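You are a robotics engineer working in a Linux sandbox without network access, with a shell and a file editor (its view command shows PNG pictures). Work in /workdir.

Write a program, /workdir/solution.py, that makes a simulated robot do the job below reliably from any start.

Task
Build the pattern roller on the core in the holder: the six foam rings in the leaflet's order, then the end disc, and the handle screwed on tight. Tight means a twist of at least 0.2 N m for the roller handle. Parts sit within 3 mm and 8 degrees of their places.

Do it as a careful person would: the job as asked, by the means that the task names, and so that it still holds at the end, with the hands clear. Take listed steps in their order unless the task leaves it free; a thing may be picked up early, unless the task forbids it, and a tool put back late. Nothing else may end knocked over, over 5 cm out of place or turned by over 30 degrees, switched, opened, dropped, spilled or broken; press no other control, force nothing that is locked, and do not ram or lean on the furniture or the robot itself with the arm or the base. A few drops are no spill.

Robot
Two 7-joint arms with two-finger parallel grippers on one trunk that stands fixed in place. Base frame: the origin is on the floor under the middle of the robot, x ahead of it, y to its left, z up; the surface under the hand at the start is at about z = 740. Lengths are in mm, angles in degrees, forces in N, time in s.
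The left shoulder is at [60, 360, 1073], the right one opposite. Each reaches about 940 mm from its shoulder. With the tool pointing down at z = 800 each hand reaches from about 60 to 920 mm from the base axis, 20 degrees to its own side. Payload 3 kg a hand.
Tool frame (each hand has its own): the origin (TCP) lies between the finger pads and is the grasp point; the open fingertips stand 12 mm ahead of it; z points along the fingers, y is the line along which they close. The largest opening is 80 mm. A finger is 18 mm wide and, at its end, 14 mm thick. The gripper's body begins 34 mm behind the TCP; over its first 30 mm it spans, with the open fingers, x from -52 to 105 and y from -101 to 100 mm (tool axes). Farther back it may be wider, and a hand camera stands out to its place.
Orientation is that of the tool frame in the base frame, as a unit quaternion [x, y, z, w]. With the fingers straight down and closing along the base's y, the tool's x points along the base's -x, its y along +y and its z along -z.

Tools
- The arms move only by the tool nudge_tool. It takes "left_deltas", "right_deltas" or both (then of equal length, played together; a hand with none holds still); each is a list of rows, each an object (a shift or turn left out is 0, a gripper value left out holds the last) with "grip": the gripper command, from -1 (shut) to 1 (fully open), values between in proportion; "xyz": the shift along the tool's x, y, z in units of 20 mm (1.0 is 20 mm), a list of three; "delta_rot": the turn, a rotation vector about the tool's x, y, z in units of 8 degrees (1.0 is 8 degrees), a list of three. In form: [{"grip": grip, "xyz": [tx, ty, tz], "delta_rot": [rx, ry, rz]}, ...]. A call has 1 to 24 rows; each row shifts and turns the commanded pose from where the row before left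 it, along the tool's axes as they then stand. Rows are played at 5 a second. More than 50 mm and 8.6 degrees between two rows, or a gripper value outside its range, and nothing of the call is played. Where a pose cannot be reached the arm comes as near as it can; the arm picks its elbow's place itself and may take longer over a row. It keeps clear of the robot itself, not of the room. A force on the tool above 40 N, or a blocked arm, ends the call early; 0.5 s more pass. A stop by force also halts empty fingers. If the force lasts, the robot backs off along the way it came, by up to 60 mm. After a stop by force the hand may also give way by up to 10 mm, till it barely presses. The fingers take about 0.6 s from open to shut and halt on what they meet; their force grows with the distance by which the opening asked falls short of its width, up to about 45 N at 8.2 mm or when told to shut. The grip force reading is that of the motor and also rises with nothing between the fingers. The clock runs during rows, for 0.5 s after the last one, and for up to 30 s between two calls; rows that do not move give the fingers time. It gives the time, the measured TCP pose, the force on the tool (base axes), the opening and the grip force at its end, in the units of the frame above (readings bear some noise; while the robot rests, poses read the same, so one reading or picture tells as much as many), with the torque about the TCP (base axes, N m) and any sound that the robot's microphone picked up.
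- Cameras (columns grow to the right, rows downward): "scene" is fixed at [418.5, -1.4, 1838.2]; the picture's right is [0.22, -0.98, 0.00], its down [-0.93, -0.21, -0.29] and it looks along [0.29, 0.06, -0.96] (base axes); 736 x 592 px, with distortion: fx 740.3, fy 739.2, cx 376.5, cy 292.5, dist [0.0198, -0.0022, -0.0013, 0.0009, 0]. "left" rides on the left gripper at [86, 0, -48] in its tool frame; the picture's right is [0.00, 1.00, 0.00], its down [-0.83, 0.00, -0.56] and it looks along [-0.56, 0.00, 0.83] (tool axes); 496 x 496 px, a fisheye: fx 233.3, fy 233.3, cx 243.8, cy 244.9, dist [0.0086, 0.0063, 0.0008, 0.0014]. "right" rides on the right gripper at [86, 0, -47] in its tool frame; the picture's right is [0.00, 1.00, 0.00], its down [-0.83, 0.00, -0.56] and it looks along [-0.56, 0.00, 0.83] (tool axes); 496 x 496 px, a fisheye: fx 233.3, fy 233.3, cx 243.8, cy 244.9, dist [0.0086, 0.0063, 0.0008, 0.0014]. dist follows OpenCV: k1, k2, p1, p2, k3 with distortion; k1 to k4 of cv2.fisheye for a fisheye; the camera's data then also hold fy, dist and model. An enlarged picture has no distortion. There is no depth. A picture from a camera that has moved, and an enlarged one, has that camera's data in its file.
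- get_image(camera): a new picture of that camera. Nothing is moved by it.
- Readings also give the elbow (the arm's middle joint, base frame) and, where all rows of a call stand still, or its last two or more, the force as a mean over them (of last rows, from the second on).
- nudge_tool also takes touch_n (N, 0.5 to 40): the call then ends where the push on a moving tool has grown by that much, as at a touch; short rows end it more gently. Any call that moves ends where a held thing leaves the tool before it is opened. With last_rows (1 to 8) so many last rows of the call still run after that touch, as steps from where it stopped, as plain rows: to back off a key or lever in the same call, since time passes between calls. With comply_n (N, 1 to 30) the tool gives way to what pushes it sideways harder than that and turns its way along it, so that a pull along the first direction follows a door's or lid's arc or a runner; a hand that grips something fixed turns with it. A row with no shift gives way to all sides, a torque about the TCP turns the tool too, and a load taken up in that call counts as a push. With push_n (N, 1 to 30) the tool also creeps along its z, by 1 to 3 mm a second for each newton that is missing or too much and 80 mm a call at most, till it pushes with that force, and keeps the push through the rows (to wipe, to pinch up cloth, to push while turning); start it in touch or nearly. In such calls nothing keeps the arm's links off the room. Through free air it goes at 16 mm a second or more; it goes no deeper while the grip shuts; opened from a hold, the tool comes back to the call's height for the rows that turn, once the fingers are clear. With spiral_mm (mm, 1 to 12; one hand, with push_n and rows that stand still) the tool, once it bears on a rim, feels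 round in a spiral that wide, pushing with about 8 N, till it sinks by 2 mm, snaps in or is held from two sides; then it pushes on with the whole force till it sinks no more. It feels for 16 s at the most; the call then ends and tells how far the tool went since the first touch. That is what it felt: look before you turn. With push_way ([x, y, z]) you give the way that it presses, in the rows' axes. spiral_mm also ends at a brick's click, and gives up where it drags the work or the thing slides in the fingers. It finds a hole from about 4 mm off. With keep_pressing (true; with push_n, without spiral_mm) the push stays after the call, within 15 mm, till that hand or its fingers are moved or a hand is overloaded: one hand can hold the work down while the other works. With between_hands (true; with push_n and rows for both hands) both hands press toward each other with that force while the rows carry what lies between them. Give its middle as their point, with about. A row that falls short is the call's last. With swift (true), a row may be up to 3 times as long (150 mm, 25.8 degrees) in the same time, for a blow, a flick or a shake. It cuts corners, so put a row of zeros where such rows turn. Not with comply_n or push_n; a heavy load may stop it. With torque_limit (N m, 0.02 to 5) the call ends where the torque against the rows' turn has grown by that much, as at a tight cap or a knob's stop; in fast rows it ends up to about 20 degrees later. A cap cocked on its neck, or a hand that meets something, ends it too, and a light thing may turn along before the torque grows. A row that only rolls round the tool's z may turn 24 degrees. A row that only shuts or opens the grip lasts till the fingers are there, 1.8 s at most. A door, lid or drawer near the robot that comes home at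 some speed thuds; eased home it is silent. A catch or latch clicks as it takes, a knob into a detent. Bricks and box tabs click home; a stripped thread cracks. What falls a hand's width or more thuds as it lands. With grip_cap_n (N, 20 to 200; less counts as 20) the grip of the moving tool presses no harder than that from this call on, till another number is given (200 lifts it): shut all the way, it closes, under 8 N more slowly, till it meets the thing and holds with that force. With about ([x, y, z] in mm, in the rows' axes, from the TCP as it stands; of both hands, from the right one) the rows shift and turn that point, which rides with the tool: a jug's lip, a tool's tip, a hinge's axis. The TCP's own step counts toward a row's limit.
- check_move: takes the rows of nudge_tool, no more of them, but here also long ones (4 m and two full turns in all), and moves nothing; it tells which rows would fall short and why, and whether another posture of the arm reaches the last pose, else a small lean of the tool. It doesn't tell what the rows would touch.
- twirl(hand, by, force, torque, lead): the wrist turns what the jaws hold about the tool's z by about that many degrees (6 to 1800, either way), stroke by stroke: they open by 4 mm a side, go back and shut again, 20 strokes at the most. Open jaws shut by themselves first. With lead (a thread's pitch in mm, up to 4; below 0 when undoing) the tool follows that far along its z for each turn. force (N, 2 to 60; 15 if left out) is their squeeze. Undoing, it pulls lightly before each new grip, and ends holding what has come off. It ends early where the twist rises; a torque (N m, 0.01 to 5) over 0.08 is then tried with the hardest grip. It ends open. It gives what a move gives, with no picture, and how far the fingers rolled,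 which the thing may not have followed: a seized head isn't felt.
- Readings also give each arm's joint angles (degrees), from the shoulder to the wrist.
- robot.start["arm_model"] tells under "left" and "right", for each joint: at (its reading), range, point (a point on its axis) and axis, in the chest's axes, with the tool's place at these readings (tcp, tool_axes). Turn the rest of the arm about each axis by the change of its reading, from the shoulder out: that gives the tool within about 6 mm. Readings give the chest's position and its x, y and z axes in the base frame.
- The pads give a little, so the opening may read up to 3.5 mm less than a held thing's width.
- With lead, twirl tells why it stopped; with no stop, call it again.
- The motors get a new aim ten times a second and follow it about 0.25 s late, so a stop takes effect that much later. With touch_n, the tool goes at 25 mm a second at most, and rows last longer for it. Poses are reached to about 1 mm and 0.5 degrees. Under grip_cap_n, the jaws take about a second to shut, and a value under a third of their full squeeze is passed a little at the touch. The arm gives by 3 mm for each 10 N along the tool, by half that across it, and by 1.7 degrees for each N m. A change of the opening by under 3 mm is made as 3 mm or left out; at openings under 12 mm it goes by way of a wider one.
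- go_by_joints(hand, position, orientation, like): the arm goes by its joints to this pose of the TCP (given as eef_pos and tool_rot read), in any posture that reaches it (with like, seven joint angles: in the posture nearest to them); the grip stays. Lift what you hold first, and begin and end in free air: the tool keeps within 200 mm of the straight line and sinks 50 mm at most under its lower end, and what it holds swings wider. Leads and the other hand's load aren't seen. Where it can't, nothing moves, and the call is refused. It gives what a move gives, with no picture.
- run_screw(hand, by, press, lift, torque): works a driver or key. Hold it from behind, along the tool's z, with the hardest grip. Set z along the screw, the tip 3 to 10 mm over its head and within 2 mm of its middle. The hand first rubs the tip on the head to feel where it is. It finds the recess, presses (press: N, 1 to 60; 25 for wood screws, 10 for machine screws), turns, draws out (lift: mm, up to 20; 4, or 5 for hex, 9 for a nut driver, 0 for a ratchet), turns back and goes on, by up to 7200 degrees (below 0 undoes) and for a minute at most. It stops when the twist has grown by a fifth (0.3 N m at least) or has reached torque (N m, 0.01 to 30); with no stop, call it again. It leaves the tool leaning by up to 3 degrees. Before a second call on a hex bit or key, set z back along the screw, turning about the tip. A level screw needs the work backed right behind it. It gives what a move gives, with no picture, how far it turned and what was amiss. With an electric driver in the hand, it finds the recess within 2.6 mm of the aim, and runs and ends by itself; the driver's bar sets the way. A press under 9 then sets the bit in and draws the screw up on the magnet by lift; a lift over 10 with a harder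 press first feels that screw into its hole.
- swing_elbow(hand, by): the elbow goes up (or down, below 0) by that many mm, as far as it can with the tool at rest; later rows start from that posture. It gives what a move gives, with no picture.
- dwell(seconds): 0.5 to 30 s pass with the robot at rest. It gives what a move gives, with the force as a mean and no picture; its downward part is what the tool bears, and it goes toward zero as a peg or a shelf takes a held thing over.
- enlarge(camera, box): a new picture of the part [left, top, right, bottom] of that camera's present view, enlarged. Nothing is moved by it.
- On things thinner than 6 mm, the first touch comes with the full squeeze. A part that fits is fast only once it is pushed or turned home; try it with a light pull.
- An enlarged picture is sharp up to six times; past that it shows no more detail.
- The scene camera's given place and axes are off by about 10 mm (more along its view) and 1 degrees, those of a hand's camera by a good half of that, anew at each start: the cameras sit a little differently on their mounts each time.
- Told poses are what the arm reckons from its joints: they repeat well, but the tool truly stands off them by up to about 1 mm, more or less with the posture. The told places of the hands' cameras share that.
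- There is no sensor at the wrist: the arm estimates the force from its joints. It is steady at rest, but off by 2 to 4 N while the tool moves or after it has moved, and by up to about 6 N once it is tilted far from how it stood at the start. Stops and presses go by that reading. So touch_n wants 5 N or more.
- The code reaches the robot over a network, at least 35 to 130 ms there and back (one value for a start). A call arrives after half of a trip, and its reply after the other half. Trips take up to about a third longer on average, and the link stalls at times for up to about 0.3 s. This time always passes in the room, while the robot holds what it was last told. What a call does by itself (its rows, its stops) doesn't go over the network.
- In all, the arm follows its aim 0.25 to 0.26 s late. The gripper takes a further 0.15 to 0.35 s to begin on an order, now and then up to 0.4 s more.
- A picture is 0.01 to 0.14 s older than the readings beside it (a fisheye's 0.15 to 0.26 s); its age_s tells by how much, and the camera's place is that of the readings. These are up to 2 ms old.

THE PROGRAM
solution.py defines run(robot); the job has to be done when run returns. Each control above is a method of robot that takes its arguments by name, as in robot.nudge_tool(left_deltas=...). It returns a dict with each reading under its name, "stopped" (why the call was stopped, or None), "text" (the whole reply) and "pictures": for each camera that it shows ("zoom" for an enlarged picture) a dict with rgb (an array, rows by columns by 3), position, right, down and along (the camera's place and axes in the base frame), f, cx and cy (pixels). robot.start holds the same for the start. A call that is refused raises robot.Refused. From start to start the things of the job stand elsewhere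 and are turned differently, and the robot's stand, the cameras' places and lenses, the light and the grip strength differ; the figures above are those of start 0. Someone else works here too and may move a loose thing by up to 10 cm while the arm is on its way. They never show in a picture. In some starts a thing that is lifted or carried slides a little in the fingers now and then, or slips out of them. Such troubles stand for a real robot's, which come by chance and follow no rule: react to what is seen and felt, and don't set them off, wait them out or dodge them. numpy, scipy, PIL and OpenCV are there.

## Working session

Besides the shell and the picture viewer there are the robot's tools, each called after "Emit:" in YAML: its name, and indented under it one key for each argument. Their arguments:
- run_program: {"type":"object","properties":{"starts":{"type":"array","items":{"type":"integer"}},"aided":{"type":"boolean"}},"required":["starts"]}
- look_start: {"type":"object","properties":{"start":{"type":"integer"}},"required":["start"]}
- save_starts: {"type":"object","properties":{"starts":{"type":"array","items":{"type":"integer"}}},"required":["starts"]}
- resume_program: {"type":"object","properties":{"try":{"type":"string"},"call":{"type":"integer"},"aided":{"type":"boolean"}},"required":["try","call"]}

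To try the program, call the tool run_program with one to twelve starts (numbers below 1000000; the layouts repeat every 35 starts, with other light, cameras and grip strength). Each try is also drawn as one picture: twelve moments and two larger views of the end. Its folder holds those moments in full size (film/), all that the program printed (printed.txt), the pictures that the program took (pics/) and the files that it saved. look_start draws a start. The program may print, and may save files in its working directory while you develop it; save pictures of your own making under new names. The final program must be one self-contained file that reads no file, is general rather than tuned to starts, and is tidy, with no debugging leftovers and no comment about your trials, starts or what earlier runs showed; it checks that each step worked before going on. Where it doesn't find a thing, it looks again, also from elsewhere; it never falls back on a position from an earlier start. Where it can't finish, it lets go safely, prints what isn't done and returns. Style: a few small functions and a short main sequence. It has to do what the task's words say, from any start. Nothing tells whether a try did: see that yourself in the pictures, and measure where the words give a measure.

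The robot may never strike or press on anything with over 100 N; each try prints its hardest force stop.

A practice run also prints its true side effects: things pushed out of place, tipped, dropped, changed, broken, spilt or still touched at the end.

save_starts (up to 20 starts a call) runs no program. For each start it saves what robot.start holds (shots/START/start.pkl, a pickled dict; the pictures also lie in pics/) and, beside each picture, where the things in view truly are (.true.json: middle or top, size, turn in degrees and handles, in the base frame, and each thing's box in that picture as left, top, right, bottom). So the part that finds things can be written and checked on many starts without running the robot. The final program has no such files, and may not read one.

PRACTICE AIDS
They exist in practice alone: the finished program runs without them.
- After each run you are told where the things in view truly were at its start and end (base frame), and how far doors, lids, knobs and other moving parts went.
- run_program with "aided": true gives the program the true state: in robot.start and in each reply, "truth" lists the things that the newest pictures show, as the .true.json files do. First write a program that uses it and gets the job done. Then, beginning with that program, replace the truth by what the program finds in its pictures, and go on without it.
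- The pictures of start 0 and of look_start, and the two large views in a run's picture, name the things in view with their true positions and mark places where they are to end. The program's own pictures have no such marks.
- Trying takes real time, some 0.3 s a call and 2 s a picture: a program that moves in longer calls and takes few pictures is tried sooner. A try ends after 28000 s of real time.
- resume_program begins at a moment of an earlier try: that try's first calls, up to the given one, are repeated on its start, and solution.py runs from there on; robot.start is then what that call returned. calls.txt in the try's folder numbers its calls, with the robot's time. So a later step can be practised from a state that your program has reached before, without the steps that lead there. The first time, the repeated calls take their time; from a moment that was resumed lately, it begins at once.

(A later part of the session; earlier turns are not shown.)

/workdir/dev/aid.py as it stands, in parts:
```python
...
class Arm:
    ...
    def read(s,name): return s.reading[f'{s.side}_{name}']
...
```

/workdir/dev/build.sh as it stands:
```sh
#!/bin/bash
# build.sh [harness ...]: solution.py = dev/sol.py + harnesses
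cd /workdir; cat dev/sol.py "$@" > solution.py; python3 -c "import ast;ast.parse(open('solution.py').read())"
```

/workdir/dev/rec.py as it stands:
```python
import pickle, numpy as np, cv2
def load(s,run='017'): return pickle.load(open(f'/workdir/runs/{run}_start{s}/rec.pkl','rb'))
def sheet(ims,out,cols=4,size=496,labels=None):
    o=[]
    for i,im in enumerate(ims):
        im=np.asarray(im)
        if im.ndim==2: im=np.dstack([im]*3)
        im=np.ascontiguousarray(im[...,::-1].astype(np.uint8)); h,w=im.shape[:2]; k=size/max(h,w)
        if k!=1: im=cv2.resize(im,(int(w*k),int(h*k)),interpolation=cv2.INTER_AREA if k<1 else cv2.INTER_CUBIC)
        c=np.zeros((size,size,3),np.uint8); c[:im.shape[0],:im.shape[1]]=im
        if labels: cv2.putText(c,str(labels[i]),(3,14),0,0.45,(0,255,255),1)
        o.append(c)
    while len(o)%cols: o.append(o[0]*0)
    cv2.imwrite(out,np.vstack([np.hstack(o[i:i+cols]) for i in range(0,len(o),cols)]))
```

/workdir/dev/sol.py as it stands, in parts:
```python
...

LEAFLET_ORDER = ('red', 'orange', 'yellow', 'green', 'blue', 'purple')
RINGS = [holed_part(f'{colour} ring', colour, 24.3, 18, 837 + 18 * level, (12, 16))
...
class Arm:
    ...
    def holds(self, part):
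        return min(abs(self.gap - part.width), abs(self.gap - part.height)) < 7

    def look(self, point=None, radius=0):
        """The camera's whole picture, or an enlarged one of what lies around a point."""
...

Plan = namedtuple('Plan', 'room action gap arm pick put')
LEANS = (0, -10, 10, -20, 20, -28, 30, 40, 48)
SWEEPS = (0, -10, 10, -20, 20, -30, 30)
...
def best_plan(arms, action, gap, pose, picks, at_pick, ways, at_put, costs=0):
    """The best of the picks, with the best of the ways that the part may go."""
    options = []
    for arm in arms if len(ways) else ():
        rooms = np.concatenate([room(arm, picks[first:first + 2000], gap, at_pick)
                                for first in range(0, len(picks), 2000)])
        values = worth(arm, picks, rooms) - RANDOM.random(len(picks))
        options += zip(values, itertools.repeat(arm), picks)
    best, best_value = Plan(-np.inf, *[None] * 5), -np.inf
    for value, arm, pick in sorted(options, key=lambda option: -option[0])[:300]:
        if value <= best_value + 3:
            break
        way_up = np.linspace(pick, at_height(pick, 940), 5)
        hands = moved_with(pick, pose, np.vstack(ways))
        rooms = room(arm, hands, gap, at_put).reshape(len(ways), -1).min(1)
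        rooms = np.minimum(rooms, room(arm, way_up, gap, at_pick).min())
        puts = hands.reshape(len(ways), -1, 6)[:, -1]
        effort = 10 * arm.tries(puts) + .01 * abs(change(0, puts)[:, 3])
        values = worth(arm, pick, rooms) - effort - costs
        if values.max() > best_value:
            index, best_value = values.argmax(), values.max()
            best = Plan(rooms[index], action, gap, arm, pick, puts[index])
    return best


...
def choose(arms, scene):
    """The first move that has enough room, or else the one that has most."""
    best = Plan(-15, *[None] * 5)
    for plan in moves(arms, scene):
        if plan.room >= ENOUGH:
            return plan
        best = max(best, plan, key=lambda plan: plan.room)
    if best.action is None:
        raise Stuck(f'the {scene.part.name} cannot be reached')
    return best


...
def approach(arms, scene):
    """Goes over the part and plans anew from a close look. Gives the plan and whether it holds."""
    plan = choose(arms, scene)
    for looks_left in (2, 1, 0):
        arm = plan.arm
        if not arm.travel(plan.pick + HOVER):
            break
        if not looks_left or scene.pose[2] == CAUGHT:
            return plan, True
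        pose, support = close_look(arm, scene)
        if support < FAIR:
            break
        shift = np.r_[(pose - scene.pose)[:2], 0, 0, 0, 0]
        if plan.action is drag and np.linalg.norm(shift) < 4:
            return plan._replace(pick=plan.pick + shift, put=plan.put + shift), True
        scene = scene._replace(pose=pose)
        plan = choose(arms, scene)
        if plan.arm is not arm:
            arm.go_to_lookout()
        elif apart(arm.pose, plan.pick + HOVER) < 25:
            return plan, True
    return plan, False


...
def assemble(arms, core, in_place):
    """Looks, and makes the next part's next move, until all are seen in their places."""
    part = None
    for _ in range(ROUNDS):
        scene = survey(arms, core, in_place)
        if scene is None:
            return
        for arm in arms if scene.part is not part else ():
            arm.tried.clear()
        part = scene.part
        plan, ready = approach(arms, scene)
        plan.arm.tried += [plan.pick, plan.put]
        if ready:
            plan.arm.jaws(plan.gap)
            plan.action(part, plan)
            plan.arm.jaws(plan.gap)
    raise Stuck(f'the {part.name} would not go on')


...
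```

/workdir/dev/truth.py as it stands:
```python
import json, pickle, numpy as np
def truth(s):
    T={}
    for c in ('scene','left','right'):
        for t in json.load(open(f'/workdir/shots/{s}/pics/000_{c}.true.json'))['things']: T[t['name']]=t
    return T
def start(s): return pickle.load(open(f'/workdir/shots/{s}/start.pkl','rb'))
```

```bash
cd /workdir && python3 - <<'E'
s=open('dev/sol.py').read()
def rep(a,b):
    global s
    assert s.count(a)==1,(s.count(a),a); s=s.replace(a,b)
rep('''        for arm in arms if scene.part is not part else ():
            arm.tried.clear()
        part = scene.part
''','''        if scene.part is not part:
            part = scene.part
            for arm in arms:
                arm.tried.clear()
''')
rep('''Plan = namedtuple('Plan', 'room action gap arm pick put')
''','''Plan = namedtuple('Plan', 'room action gap arm pick put', defaults=[None] * 5)
''')
rep('''    options = []
    for arm in arms if len(ways) else ():
        rooms =''','''    options, best, best_value = [], Plan(-np.inf), -np.inf
    if not ways:
        return best
    for arm in arms:
        rooms =''')
rep('''    best, best_value = Plan(-np.inf, *[None] * 5), -np.inf
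''','')
rep("best = Plan(-15, *[None] * 5)","best = Plan(room=-15)")
rep('''    """Goes over the part and plans anew from a close look. Gives the plan and whether it holds."""
''','''    """Goes over the part and plans anew from close by. Gives the plan and whether it is ready."""
''')
rep('''LEAFLET_ORDER = (''','''# The rings as steps 2 to 7 of the kit's leaflet show them, from the collar up.
LEAFLET_ORDER = (''')
open('dev/sol.py','w').write(s)
E
awk 'length>100' dev/sol.py; python3 -m pyflakes dev/sol.py 2>&1 | head; python3 - <<'E'
import ast,re
s=open('/workdir/dev/sol.py').read(); t=ast.parse(s)
names=[n.name for n in ast.walk(t) if isinstance(n,(ast.FunctionDef,ast.ClassDef))]+[x.id for n in t.body if isinstance(n,ast.Assign) for x in ast.walk(n.targets[0]) if isinstance(x,ast.Name)]+[a.asname or a.name for n in t.body if isinstance(n,(ast.Import,ast.ImportFrom)) for a in n.names]
print('unused',[n for n in names if len(re.findall(r'\b'+n+r'\b',s))<2]); print(len(s.splitlines()),'lines; longest functions',sorted(((n.end_lineno-n.lineno+1,n.name) for n in ast.walk(t) if isinstance(n,ast.FunctionDef)),reverse=True)[:6])
print([l for l in s.splitlines() if re.search(r'truth|open\(|print\(|start \d|run \d|TODO',l)])
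E
python3 dev/t_plan.py 0 25 23 | sed 's/  */ /g' | cut -c1-170; sed -n '/^def approach/,/^def take/p;/^def assemble/,$p' dev/sol.py
```

```text
python3.13: No module named pyflakes
unused ['run', '__init__']
950 lines; longest functions [(29, 'survey'), (28, 'moves'), (24, 'best_plan'), (22, 'posture'), (22, 'approach'), (20, 'identify')]
['    print(f\'Stopped: {trouble}. Not done: {", ".join([*steps, "tightening the handle"])}.\')']
0 | purple ring | core | [710. 50.] | at | [853. 46. 41.] | l 10 70 36 > 70 36 drag [ 0. 60.] | l 8 125 40 > 354 40 move | l 18 0 0 > 360 0 put_ | 6s
0 | handle | core | [710. 50.] | at | [625. 51. 60.] | r 9 60 -20 > 0 70 move | l 22 0 0 > 0 0 put_ | 0s
23 | handle | core | [660. -50.] | at | [ 817. -69. -142.] | r 8 -117 48 > 145 48 move | l 20 120 -20 > 0 70 move | r 22 0 0 > 0 0 put_ | 0s
25 | purple ring | core | [710. 150.] | at | [895. 145. -30.] | l -3 85 28 > 55 28 drag [-60. -20.] | l 8 250 52 > 250 52 drag [-60. -60.] | l 13 270 10 > 330 10 put_ | 1
17.37121081352234
169.084 MB
def approach(arms, scene):
    """Goes over the part and plans anew from close by. Gives the plan and whether it is ready."""
    plan = choose(arms, scene)
    for looks_left in (2, 1, 0):
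        arm = plan.arm
        if not arm.travel(plan.pick + HOVER):
            break
        if not looks_left or scene.pose[2] == CAUGHT:
            return plan, True
        pose, support = close_look(arm, scene)
        if support < FAIR:
            break
        shift = np.r_[(pose - scene.pose)[:2], 0, 0, 0, 0]
        if plan.action is drag and np.linalg.norm(shift) < 4:
            return plan._replace(pick=plan.pick + shift, put=plan.put + shift), True
        scene = scene._replace(pose=pose)
        plan = choose(arms, scene)
        if plan.arm is not arm:
            arm.go_to_lookout()
        elif apart(arm.pose, plan.pick + HOVER) < 25:
            return plan, True
    return plan, False


def take(part, plan):
def assemble(arms, core, in_place):
    """Looks, and makes the next part's next move, until all are seen in their places."""
    part = None
    for _ in range(ROUNDS):
        scene = survey(arms, core, in_place)
        if scene is None:
            return
        if scene.part is not part:
            part = scene.part
            for arm in arms:
                arm.tried.clear()
        plan, ready = approach(arms, scene)
        plan.arm.tried += [plan.pick, plan.put]
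        if ready:
            plan.arm.jaws(plan.gap)
            plan.action(part, plan)
            plan.arm.jaws(plan.gap)
    raise Stuck(f'the {part.name} would not go on')


def screw_tight(arms, core):
    """Turns the handle down its thread, until a fresh grip finds that it turns no further."""
    stand_back(arms)
    arm, turned = nearest_arm(arms, core), 0
    arm.jaws(HANDLE.gap)
    if any(arm.travel(np.r_[core[:2], HANDLE.seat + 28, 0, 0, 0]) for _ in range(3)):
        for _ in range(8):
            arm.feel(np.r_[core[:2], arm.pose[2:4], 0, 0])
            reply = arm.robot.twirl(hand=arm.side, by=1800, force=20, torque=TIGHT, lead=1.25)
            arm.note(reply)
            turned += reply['fingers rolled']
            hard = any(words in (arm.stopped or '') for words in ('rose to the torque', 'too hard'))
            if hard and reply['fingers rolled'] < 200 and turned > 1080:
                return
    raise Stuck('the handle does not get tight')


def give_up(arms, in_place, trouble):
    """Sets down whatever a hand still holds, lifts the hands clear and says what is left to do."""
    for arm in arms:
        if arm.squeeze > 10 and arm.gap > 3:
            arm.feel(at_height(arm.pose, TABLE + 13))
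            arm.jaws(80)
        arm.move(arm.high_over(arm.pose))
    steps = [f'putting on the {part.name}' for part in PARTS if part.name not in in_place]
    print(f'Stopped: {trouble}. Not done: {", ".join([*steps, "tightening the handle"])}.')


def run(robot):
    arms, in_place = [Arm(robot, side) for side in SHOULDER], set()
    try:
        for arm in arms:
            arm.calibrate()
        core = find_core(arms)
        for arm in arms:
            arm.aim_camera(core)
        assemble(arms, core, in_place)
        screw_tight(arms, core)
        stand_back(arms)
    except (Stuck, robot.Refused) as trouble:
        give_up(arms, in_place, trouble)
```

```bash
cd /workdir && cp dev/sol.py dev/sol_v11.py && dev/build.sh && cmp solution.py dev/sol.py && md5sum solution.py; python3 -c "
import numpy as np
r=np.random.default_rng(7); L=r.permutation(35); n=[int(35*r.integers(20,28000)+l) for l in L]
print(n[:12]); print(n[12:24]); print(n[24:]); print(L)"
```

```text
11b0f0e73b34613ff70e48d5b78d4a73  solution.py
[504910, 950899, 457249, 792404, 898887, 807124, 616885, 432976, 504187, 261468, 487303, 372204]
[243078, 973412, 12245, 95887, 189118, 949683, 678437, 864284, 197128, 706727, 362566, 479585]
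[4346, 605446, 813563, 650670, 151960, 523430, 262779, 945597, 862816, 183071, 499916]
[ 0 19  9  4 17 24 10 26 12 18 33 14  3 27 30 22 13 28 32 29  8  7  1 15
  6 16 23 20 25  5 34  2 31 21 11]
```

Emit:
run_program:
  starts: [504910,950899,457249,792404,898887,807124,616885,432976,504187,261468,487303,372204]
  aided: false

```text
start 504910: the program ran to its end; ended at 805 s after 388 calls; force stops 0; side effects: none; picture: runs/049_start504910/film.png
truly, at the start (base frame, mm): dotted foam ring middle [734.0, -202.0, 749.0], turned -44.0 degrees; barred foam ring middle [712.0, 278.0, 749.0], turned -137.0 degrees; starred foam ring middle [814.0, 186.0, 749.0], turned -151.0 degrees; chequered foam ring middle [732.0, 393.0, 749.0], turned 155.0 degrees; speckled foam ring middle [654.0, 165.0, 749.0], turned -80.0 degrees; diamond foam ring middle [853.0, 46.0, 749.0], turned 41.0 degrees; end disc middle [683.0, -111.0, 745.0], turned 142.0 degrees; roller handle middle [625.0, 51.0, 753.0], turned -120.0 degrees; roller core middle [710.0, 50.0, 852.0], turned -90.0 degrees
truly, at the end (base frame, mm): dotted foam ring middle [710.0, 50.0, 837.0], turned -3.0 degrees; barred foam ring middle [710.0, 50.0, 855.0], turned 177.0 degrees; starred foam ring middle [710.0, 50.0, 873.0], turned 177.0 degrees; chequered foam ring middle [710.0, 50.0, 891.0], turned 177.0 degrees; speckled foam ring middle [710.0, 50.0, 909.0], turned -93.0 degrees; diamond foam ring middle [710.0, 50.0, 927.0], turned 177.0 degrees; end disc middle [710.0, 50.0, 941.0], turned 177.0 degrees; roller handle middle [710.0, 50.0, 981.0], turned -31.0 degrees

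start 950899: the program ran to its end; ended at 703 s after 356 calls; force stops 0; side effects: none; picture: runs/049_start950899/film.png
truly, at the start (base frame, mm): dotted foam ring middle [525.0, -166.0, 749.0], turned -143.0 degrees; barred foam ring middle [548.0, 27.0, 749.0], turned 98.0 degrees; starred foam ring middle [861.0, -29.0, 749.0], turned -149.0 degrees; chequered foam ring middle [580.0, -77.0, 749.0], turned 100.0 degrees; speckled foam ring middle [647.0, 126.0, 749.0], turned -37.0 degrees; diamond foam ring middle [710.0, -255.0, 749.0], turned 37.0 degrees; end disc middle [670.0, -117.0, 745.0], turned -71.0 degrees; roller handle middle [535.0, 247.0, 753.0], turned 144.0 degrees; roller core middle [660.0, 0.0, 852.0], turned -90.0 degrees
truly, at the end (base frame, mm): dotted foam ring middle [660.0, 0.0, 837.0], turned -179.0 degrees; barred foam ring middle [660.0, 0.0, 855.0], turned 91.0 degrees; starred foam ring middle [660.0, 0.0, 873.0], turned -89.0 degrees; chequered foam ring middle [660.0, 0.0, 891.0], turned 90.0 degrees; speckled foam ring middle [660.0, 0.0, 909.0], turned -90.0 degrees; diamond foam ring middle [660.0, 0.0, 927.0], turned 0.0 degrees; end disc middle [660.0, 0.0, 941.0], turned -90.0 degrees; roller handle middle [660.0, 0.0, 981.0], turned -55.0 degrees

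start 457249: the program ran to its end; ended at 699 s after 341 calls; force stops 0; side effects: none; picture: runs/049_start457249/film.png
truly, at the start (base frame, mm): dotted foam ring middle [741.0, 91.0, 749.0], turned -102.0 degrees; barred foam ring middle [614.0, -126.0, 749.0], turned -130.0 degrees; starred foam ring middle [648.0, -210.0, 749.0], turned -173.0 degrees; chequered foam ring middle [796.0, -102.0, 749.0], turned -112.0 degrees; speckled foam ring middle [649.0, 106.0, 749.0], turned -161.0 degrees; diamond foam ring middle [921.0, -234.0, 749.0], turned -112.0 degrees; end disc middle [615.0, -311.0, 745.0], turned 81.0 degrees; roller handle middle [755.0, 221.0, 753.0], turned -165.0 degrees; roller core middle [710.0, 0.0, 852.0], turned -90.0 degrees
truly, at the end (base frame, mm): dotted foam ring middle [710.0, 0.0, 837.0], turned -3.0 degrees; barred foam ring middle [710.0, 0.0, 855.0], turned -93.0 degrees; starred foam ring middle [710.0, 0.0, 873.0], turned 87.0 degrees; chequered foam ring middle [710.0, 0.0, 891.0], turned -93.0 degrees; speckled foam ring middle [710.0, 0.0, 909.0], turned -93.0 degrees; diamond foam ring middle [710.0, 0.0, 927.0], turned 176.0 degrees; end disc middle [710.0, 0.0, 941.0], turned 176.0 degrees; roller handle middle [710.0, 0.0, 981.0], turned -28.0 degrees

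start 792404: the program ran to its end; ended at 662 s after 327 calls; force stops 0; side effects: none; picture: runs/049_start792404/film.png
truly, at the start (base frame, mm): dotted foam ring middle [552.0, -149.0, 749.0], turned 156.0 degrees; barred foam ring middle [677.0, 257.0, 749.0], turned -172.0 degrees; starred foam ring middle [670.0, -185.0, 749.0], turned -169.0 degrees; chequered foam ring middle [770.0, 243.0, 749.0], turned 14.0 degrees; speckled foam ring middle [655.0, 411.0, 749.0], turned -118.0 degrees; diamond foam ring middle [671.0, -35.0, 749.0], turned -102.0 degrees; end disc middle [836.0, 25.0, 745.0], turned 165.0 degrees; roller handle middle [609.0, 187.0, 753.0], turned 102.0 degrees; roller core middle [660.0, 50.0, 852.0], turned -90.0 degrees
truly, at the end (base frame, mm): dotted foam ring middle [660.0, 50.0, 837.0], turned 177.0 degrees; barred foam ring middle [660.0, 50.0, 855.0], turned 177.0 degrees; starred foam ring middle [660.0, 50.0, 873.0], turned -93.0 degrees; chequered foam ring middle [660.0, 50.0, 891.0], turned -3.0 degrees; speckled foam ring middle [660.0, 50.0, 909.0], turned -93.0 degrees; diamond foam ring middle [660.0, 50.0, 927.0], turned 177.0 degrees; end disc middle [660.0, 50.0, 941.0], turned 176.0 degrees; roller handle middle [660.0, 50.0, 981.0], turned -27.0 degrees

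start 898887: the program ran to its end; ended at 777 s after 379 calls; force stops 0; side effects: none; picture: runs/049_start898887/film.png
truly, at the start (base frame, mm): dotted foam ring middle [634.0, 142.0, 749.0], turned -78.0 degrees; barred foam ring middle [578.0, -101.0, 749.0], turned -157.0 degrees; starred foam ring middle [754.0, -95.0, 749.0], turned -44.0 degrees; chequered foam ring middle [720.0, -200.0, 749.0], turned -89.0 degrees; speckled foam ring middle [536.0, 96.0, 749.0], turned 154.0 degrees; diamond foam ring middle [835.0, 127.0, 749.0], turned 70.0 degrees; end disc middle [586.0, 14.0, 745.0], turned 171.0 degrees; roller handle middle [719.0, -346.0, 753.0], turned 57.0 degrees; pattern roller leaflet middle [370.0, -197.0, 873.0], turned 90.0 degrees; roller core middle [690.0, 50.0, 852.0], turned 90.0 degrees
truly, at the end (base frame, mm): dotted foam ring middle [690.0, 50.0, 837.0], turned -1.0 degrees; barred foam ring middle [690.0, 50.0, 855.0], turned -91.0 degrees; starred foam ring middle [690.0, 50.0, 873.0], turned -1.0 degrees; chequered foam ring middle [690.0, 50.0, 891.0], turned -90.0 degrees; speckled foam ring middle [690.0, 50.0, 909.0], turned 180.0 degrees; diamond foam ring middle [690.0, 50.0, 927.0], turned 179.0 degrees; end disc middle [690.0, 50.0, 941.0], turned 179.0 degrees; roller handle middle [690.0, 50.0, 981.0], turned -20.0 degrees; pattern roller leaflet middle [370.0, -197.0, 873.0], turned 90.0 degrees

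start 807124: the program ran to its end; ended at 858 s after 420 calls; force stops 0; side effects: none; picture: runs/049_start807124/film.png
truly, at the start (base frame, mm): dotted foam ring middle [797.0, -147.0, 749.0], turned -89.0 degrees; barred foam ring middle [682.0, 392.0, 749.0], turned -61.0 degrees; starred foam ring middle [753.0, 147.0, 749.0], turned 71.0 degrees; chequered foam ring middle [665.0, -56.0, 749.0], turned 167.0 degrees; speckled foam ring middle [514.0, 182.0, 749.0], turned -4.0 degrees; diamond foam ring middle [658.0, -136.0, 749.0], turned -11.0 degrees; end disc middle [521.0, -12.0, 745.0], turned 93.0 degrees; roller handle middle [670.0, 252.0, 753.0], turned -38.0 degrees; roller core middle [660.0, 100.0, 852.0], turned -90.0 degrees
truly, at the end (base frame, mm): dotted foam ring middle [660.0, 100.0, 837.0], turned -89.0 degrees; barred foam ring middle [660.0, 100.0, 855.0], turned -89.0 degrees; starred foam ring middle [660.0, 100.0, 873.0], turned -89.0 degrees; chequered foam ring middle [660.0, 100.0, 891.0], turned 91.0 degrees; speckled foam ring middle [660.0, 100.0, 909.0], turned 91.0 degrees; diamond foam ring middle [660.0, 100.0, 927.0], turned 0.0 degrees; end disc middle [660.0, 100.0, 941.0], turned 89.0 degrees; roller handle middle [660.0, 100.0, 981.0], turned -18.0 degrees

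start 616885: the program ran to its end; ended at 705 s after 348 calls; force stops 0; side effects: none; picture: runs/049_start616885/film.png
truly, at the start (base frame, mm): dotted foam ring middle [575.0, 42.0, 749.0], turned -51.0 degrees; barred foam ring middle [715.0, 269.0, 749.0], turned 57.0 degrees; starred foam ring middle [768.0, 57.0, 749.0], turned -10.0 degrees; chequered foam ring middle [746.0, 175.0, 749.0], turned 63.0 degrees; speckled foam ring middle [782.0, 416.0, 749.0], turned -99.0 degrees; diamond foam ring middle [675.0, -147.0, 749.0], turned 154.0 degrees; end disc middle [670.0, -41.0, 745.0], turned -38.0 degrees; roller handle middle [591.0, 189.0, 753.0], turned 178.0 degrees; roller core middle [660.0, 100.0, 852.0], turned -90.0 degrees
truly, at the end (base frame, mm): dotted foam ring middle [660.0, 100.0, 837.0], turned -2.0 degrees; barred foam ring middle [660.0, 100.0, 855.0], turned 88.0 degrees; starred foam ring middle [660.0, 100.0, 873.0], turned -92.0 degrees; chequered foam ring middle [660.0, 100.0, 891.0], turned 88.0 degrees; speckled foam ring middle [660.0, 100.0, 909.0], turned -93.0 degrees; diamond foam ring middle [660.0, 100.0, 927.0], turned 177.0 degrees; end disc middle [660.0, 100.0, 941.0], turned -3.0 degrees; roller handle middle [660.0, 100.0, 981.0], turned -16.0 degrees

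start 432976: the program ran to its end; ended at 1072 s after 528 calls; force stops 0; side effects: none; picture: runs/049_start432976/film.png
truly, at the start (base frame, mm): dotted foam ring middle [702.0, -43.0, 749.0], turned 155.0 degrees; barred foam ring middle [867.0, -19.0, 749.0], turned -73.0 degrees; starred foam ring middle [790.0, 142.0, 749.0], turned 45.0 degrees; chequered foam ring middle [728.0, 268.0, 749.0], turned -148.0 degrees; speckled foam ring middle [577.0, 107.0, 749.0], turned 71.0 degrees; diamond foam ring middle [611.0, -262.0, 749.0], turned 14.0 degrees; end disc middle [672.0, -179.0, 745.0], turned -9.0 degrees; roller handle middle [821.0, -100.0, 753.0], turned 177.0 degrees; roller core middle [710.0, 50.0, 852.0], turned -90.0 degrees
truly, at the end (base frame, mm): dotted foam ring middle [710.0, 50.0, 837.0], turned 87.0 degrees; barred foam ring middle [710.0, 50.0, 855.0], turned -3.0 degrees; starred foam ring middle [710.0, 50.0, 873.0], turned -3.0 degrees; chequered foam ring middle [710.0, 50.0, 891.0], turned 177.0 degrees; speckled foam ring middle [710.0, 50.0, 909.0], turned 87.0 degrees; diamond foam ring middle [710.0, 50.0, 927.0], turned 177.0 degrees; end disc middle [710.0, 50.0, 941.0], turned -3.0 degrees; roller handle middle [710.0, 50.0, 981.0], turned -33.0 degrees

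start 504187: the program ran to its end; ended at 855 s after 409 calls; force stops 0; side effects: none; picture: runs/049_start504187/film.png
truly, at the start (base frame, mm): dotted foam ring middle [518.0, -213.0, 749.0], turned -169.0 degrees; barred foam ring middle [667.0, 262.0, 749.0], turned 48.0 degrees; starred foam ring middle [782.0, 248.0, 749.0], turned -65.0 degrees; chequered foam ring middle [796.0, 81.0, 749.0], turned -92.0 degrees; speckled foam ring middle [570.0, 257.0, 749.0], turned -41.0 degrees; diamond foam ring middle [747.0, -186.0, 749.0], turned 101.0 degrees; end disc middle [598.0, 91.0, 745.0], turned 152.0 degrees; roller handle middle [680.0, 182.0, 753.0], turned 0.0 degrees; roller core middle [710.0, 100.0, 852.0], turned -90.0 degrees
truly, at the end (base frame, mm): dotted foam ring middle [710.0, 100.0, 837.0], turned -3.0 degrees; barred foam ring middle [710.0, 100.0, 855.0], turned 87.0 degrees; starred foam ring middle [710.0, 100.0, 873.0], turned -93.0 degrees; chequered foam ring middle [710.0, 100.0, 891.0], turned 177.0 degrees; speckled foam ring middle [710.0, 100.0, 909.0], turned 87.0 degrees; diamond foam ring middle [710.0, 100.0, 927.0], turned -94.0 degrees; end disc middle [710.0, 100.0, 941.0], turned 176.0 degrees; roller handle middle [710.0, 100.0, 981.0], turned -32.0 degrees

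start 261468: the program ran to its end; ended at 759 s after 360 calls; force stops 0; side effects: none; picture: runs/049_start261468/film.png
truly, at the start (base frame, mm): dotted foam ring middle [849.0, -253.0, 749.0], turned -90.0 degrees; barred foam ring middle [549.0, -72.0, 749.0], turned 56.0 degrees; starred foam ring middle [591.0, 217.0, 749.0], turned -123.0 degrees; chequered foam ring middle [712.0, -66.0, 749.0], turned -2.0 degrees; speckled foam ring middle [602.0, -174.0, 749.0], turned 65.0 degrees; diamond foam ring middle [633.0, 54.0, 749.0], turned -166.0 degrees; end disc middle [796.0, 18.0, 745.0], turned -13.0 degrees; roller handle middle [699.0, -260.0, 753.0], turned 63.0 degrees; roller core middle [690.0, -150.0, 852.0], turned 90.0 degrees; pattern roller leaflet middle [396.0, -454.0, 873.0], turned 85.0 degrees
truly, at the end (base frame, mm): dotted foam ring middle [690.0, -150.0, 837.0], turned -179.0 degrees; barred foam ring middle [690.0, -150.0, 855.0], turned 91.0 degrees; starred foam ring middle [690.0, -150.0, 873.0], turned 1.0 degrees; chequered foam ring middle [690.0, -150.0, 891.0], turned 91.0 degrees; speckled foam ring middle [690.0, -150.0, 909.0], turned 91.0 degrees; diamond foam ring middle [690.0, -150.0, 927.0], turned -180.0 degrees; end disc middle [690.0, -150.0, 941.0], turned 0.0 degrees; roller handle middle [690.0, -150.0, 981.0], turned -34.0 degrees; pattern roller leaflet middle [396.0, -454.0, 873.0], turned 85.0 degrees

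start 487303: the program ran to its end; ended at 777 s after 391 calls; force stops 0; side effects: none; picture: runs/049_start487303/film.png
truly, at the start (base frame, mm): dotted foam ring middle [611.0, 151.0, 749.0], turned 0.0 degrees; barred foam ring middle [739.0, 258.0, 749.0], turned 120.0 degrees; starred foam ring middle [606.0, 75.0, 749.0], turned -78.0 degrees; chequered foam ring middle [563.0, 264.0, 749.0], turned 145.0 degrees; speckled foam ring middle [712.0, 23.0, 749.0], turned 174.0 degrees; diamond foam ring middle [506.0, 106.0, 749.0], turned -35.0 degrees; end disc middle [493.0, -70.0, 745.0], turned -54.0 degrees; roller handle middle [634.0, 400.0, 753.0], turned -46.0 degrees; roller core middle [710.0, 150.0, 852.0], turned -90.0 degrees
truly, at the end (base frame, mm): dotted foam ring middle [710.0, 150.0, 837.0], turned -1.0 degrees; barred foam ring middle [710.0, 150.0, 855.0], turned -91.0 degrees; starred foam ring middle [710.0, 150.0, 873.0], turned -90.0 degrees; chequered foam ring middle [710.0, 150.0, 891.0], turned -180.0 degrees; speckled foam ring middle [710.0, 150.0, 909.0], turned 90.0 degrees; diamond foam ring middle [710.0, 150.0, 927.0], turned 0.0 degrees; end disc middle [710.0, 150.0, 941.0], turned -90.0 degrees; roller handle middle [710.0, 150.0, 981.0], turned -27.0 degrees

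start 372204: the program ran to its end; ended at 668 s after 325 calls; force stops 0; side effects: none; picture: runs/049_start372204/film.png
truly, at the start (base frame, mm): dotted foam ring middle [644.0, -395.0, 749.0], turned -72.0 degrees; barred foam ring middle [756.0, 218.0, 749.0], turned 155.0 degrees; starred foam ring middle [630.0, -87.0, 749.0], turned 133.0 degrees; chequered foam ring middle [768.0, -44.0, 749.0], turned -39.0 degrees; speckled foam ring middle [589.0, 153.0, 749.0], turned 26.0 degrees; diamond foam ring middle [590.0, -282.0, 749.0], turned 168.0 degrees; end disc middle [682.0, -255.0, 745.0], turned -140.0 degrees; roller handle middle [787.0, 105.0, 753.0], turned 171.0 degrees; roller core middle [660.0, 0.0, 852.0], turned -90.0 degrees
truly, at the end (base frame, mm): dotted foam ring middle [660.0, 0.0, 837.0], turned -93.0 degrees; barred foam ring middle [660.0, 0.0, 855.0], turned 177.0 degrees; starred foam ring middle [660.0, 0.0, 873.0], turned -3.0 degrees; chequered foam ring middle [660.0, 0.0, 891.0], turned -3.0 degrees; speckled foam ring middle [660.0, 0.0, 909.0], turned -3.0 degrees; diamond foam ring middle [660.0, 0.0, 927.0], turned 177.0 degrees; end disc middle [660.0, 0.0, 941.0], turned 176.0 degrees; roller handle middle [660.0, 0.0, 981.0], turned -21.0 degrees
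```

```bash
cd /workdir; md5sum solution.py dev/sol.py; wc -l solution.py; ls runs | tail -20; ls runs/049_start432976
```

```text
11b0f0e73b34613ff70e48d5b78d4a73  solution.py
11b0f0e73b34613ff70e48d5b78d4a73  dev/sol.py
950 solution.py
048_start151
048_start152
048_start157
048_start158
048_start162
048_start163
048_start172
048_start200
049_start261468
049_start372204
049_start432976
049_start457249
049_start487303
049_start504187
049_start504910
049_start616885
049_start792404
049_start807124
049_start898887
049_start950899
calls.txt
film
film.png
pics
printed.txt
solution.py
```

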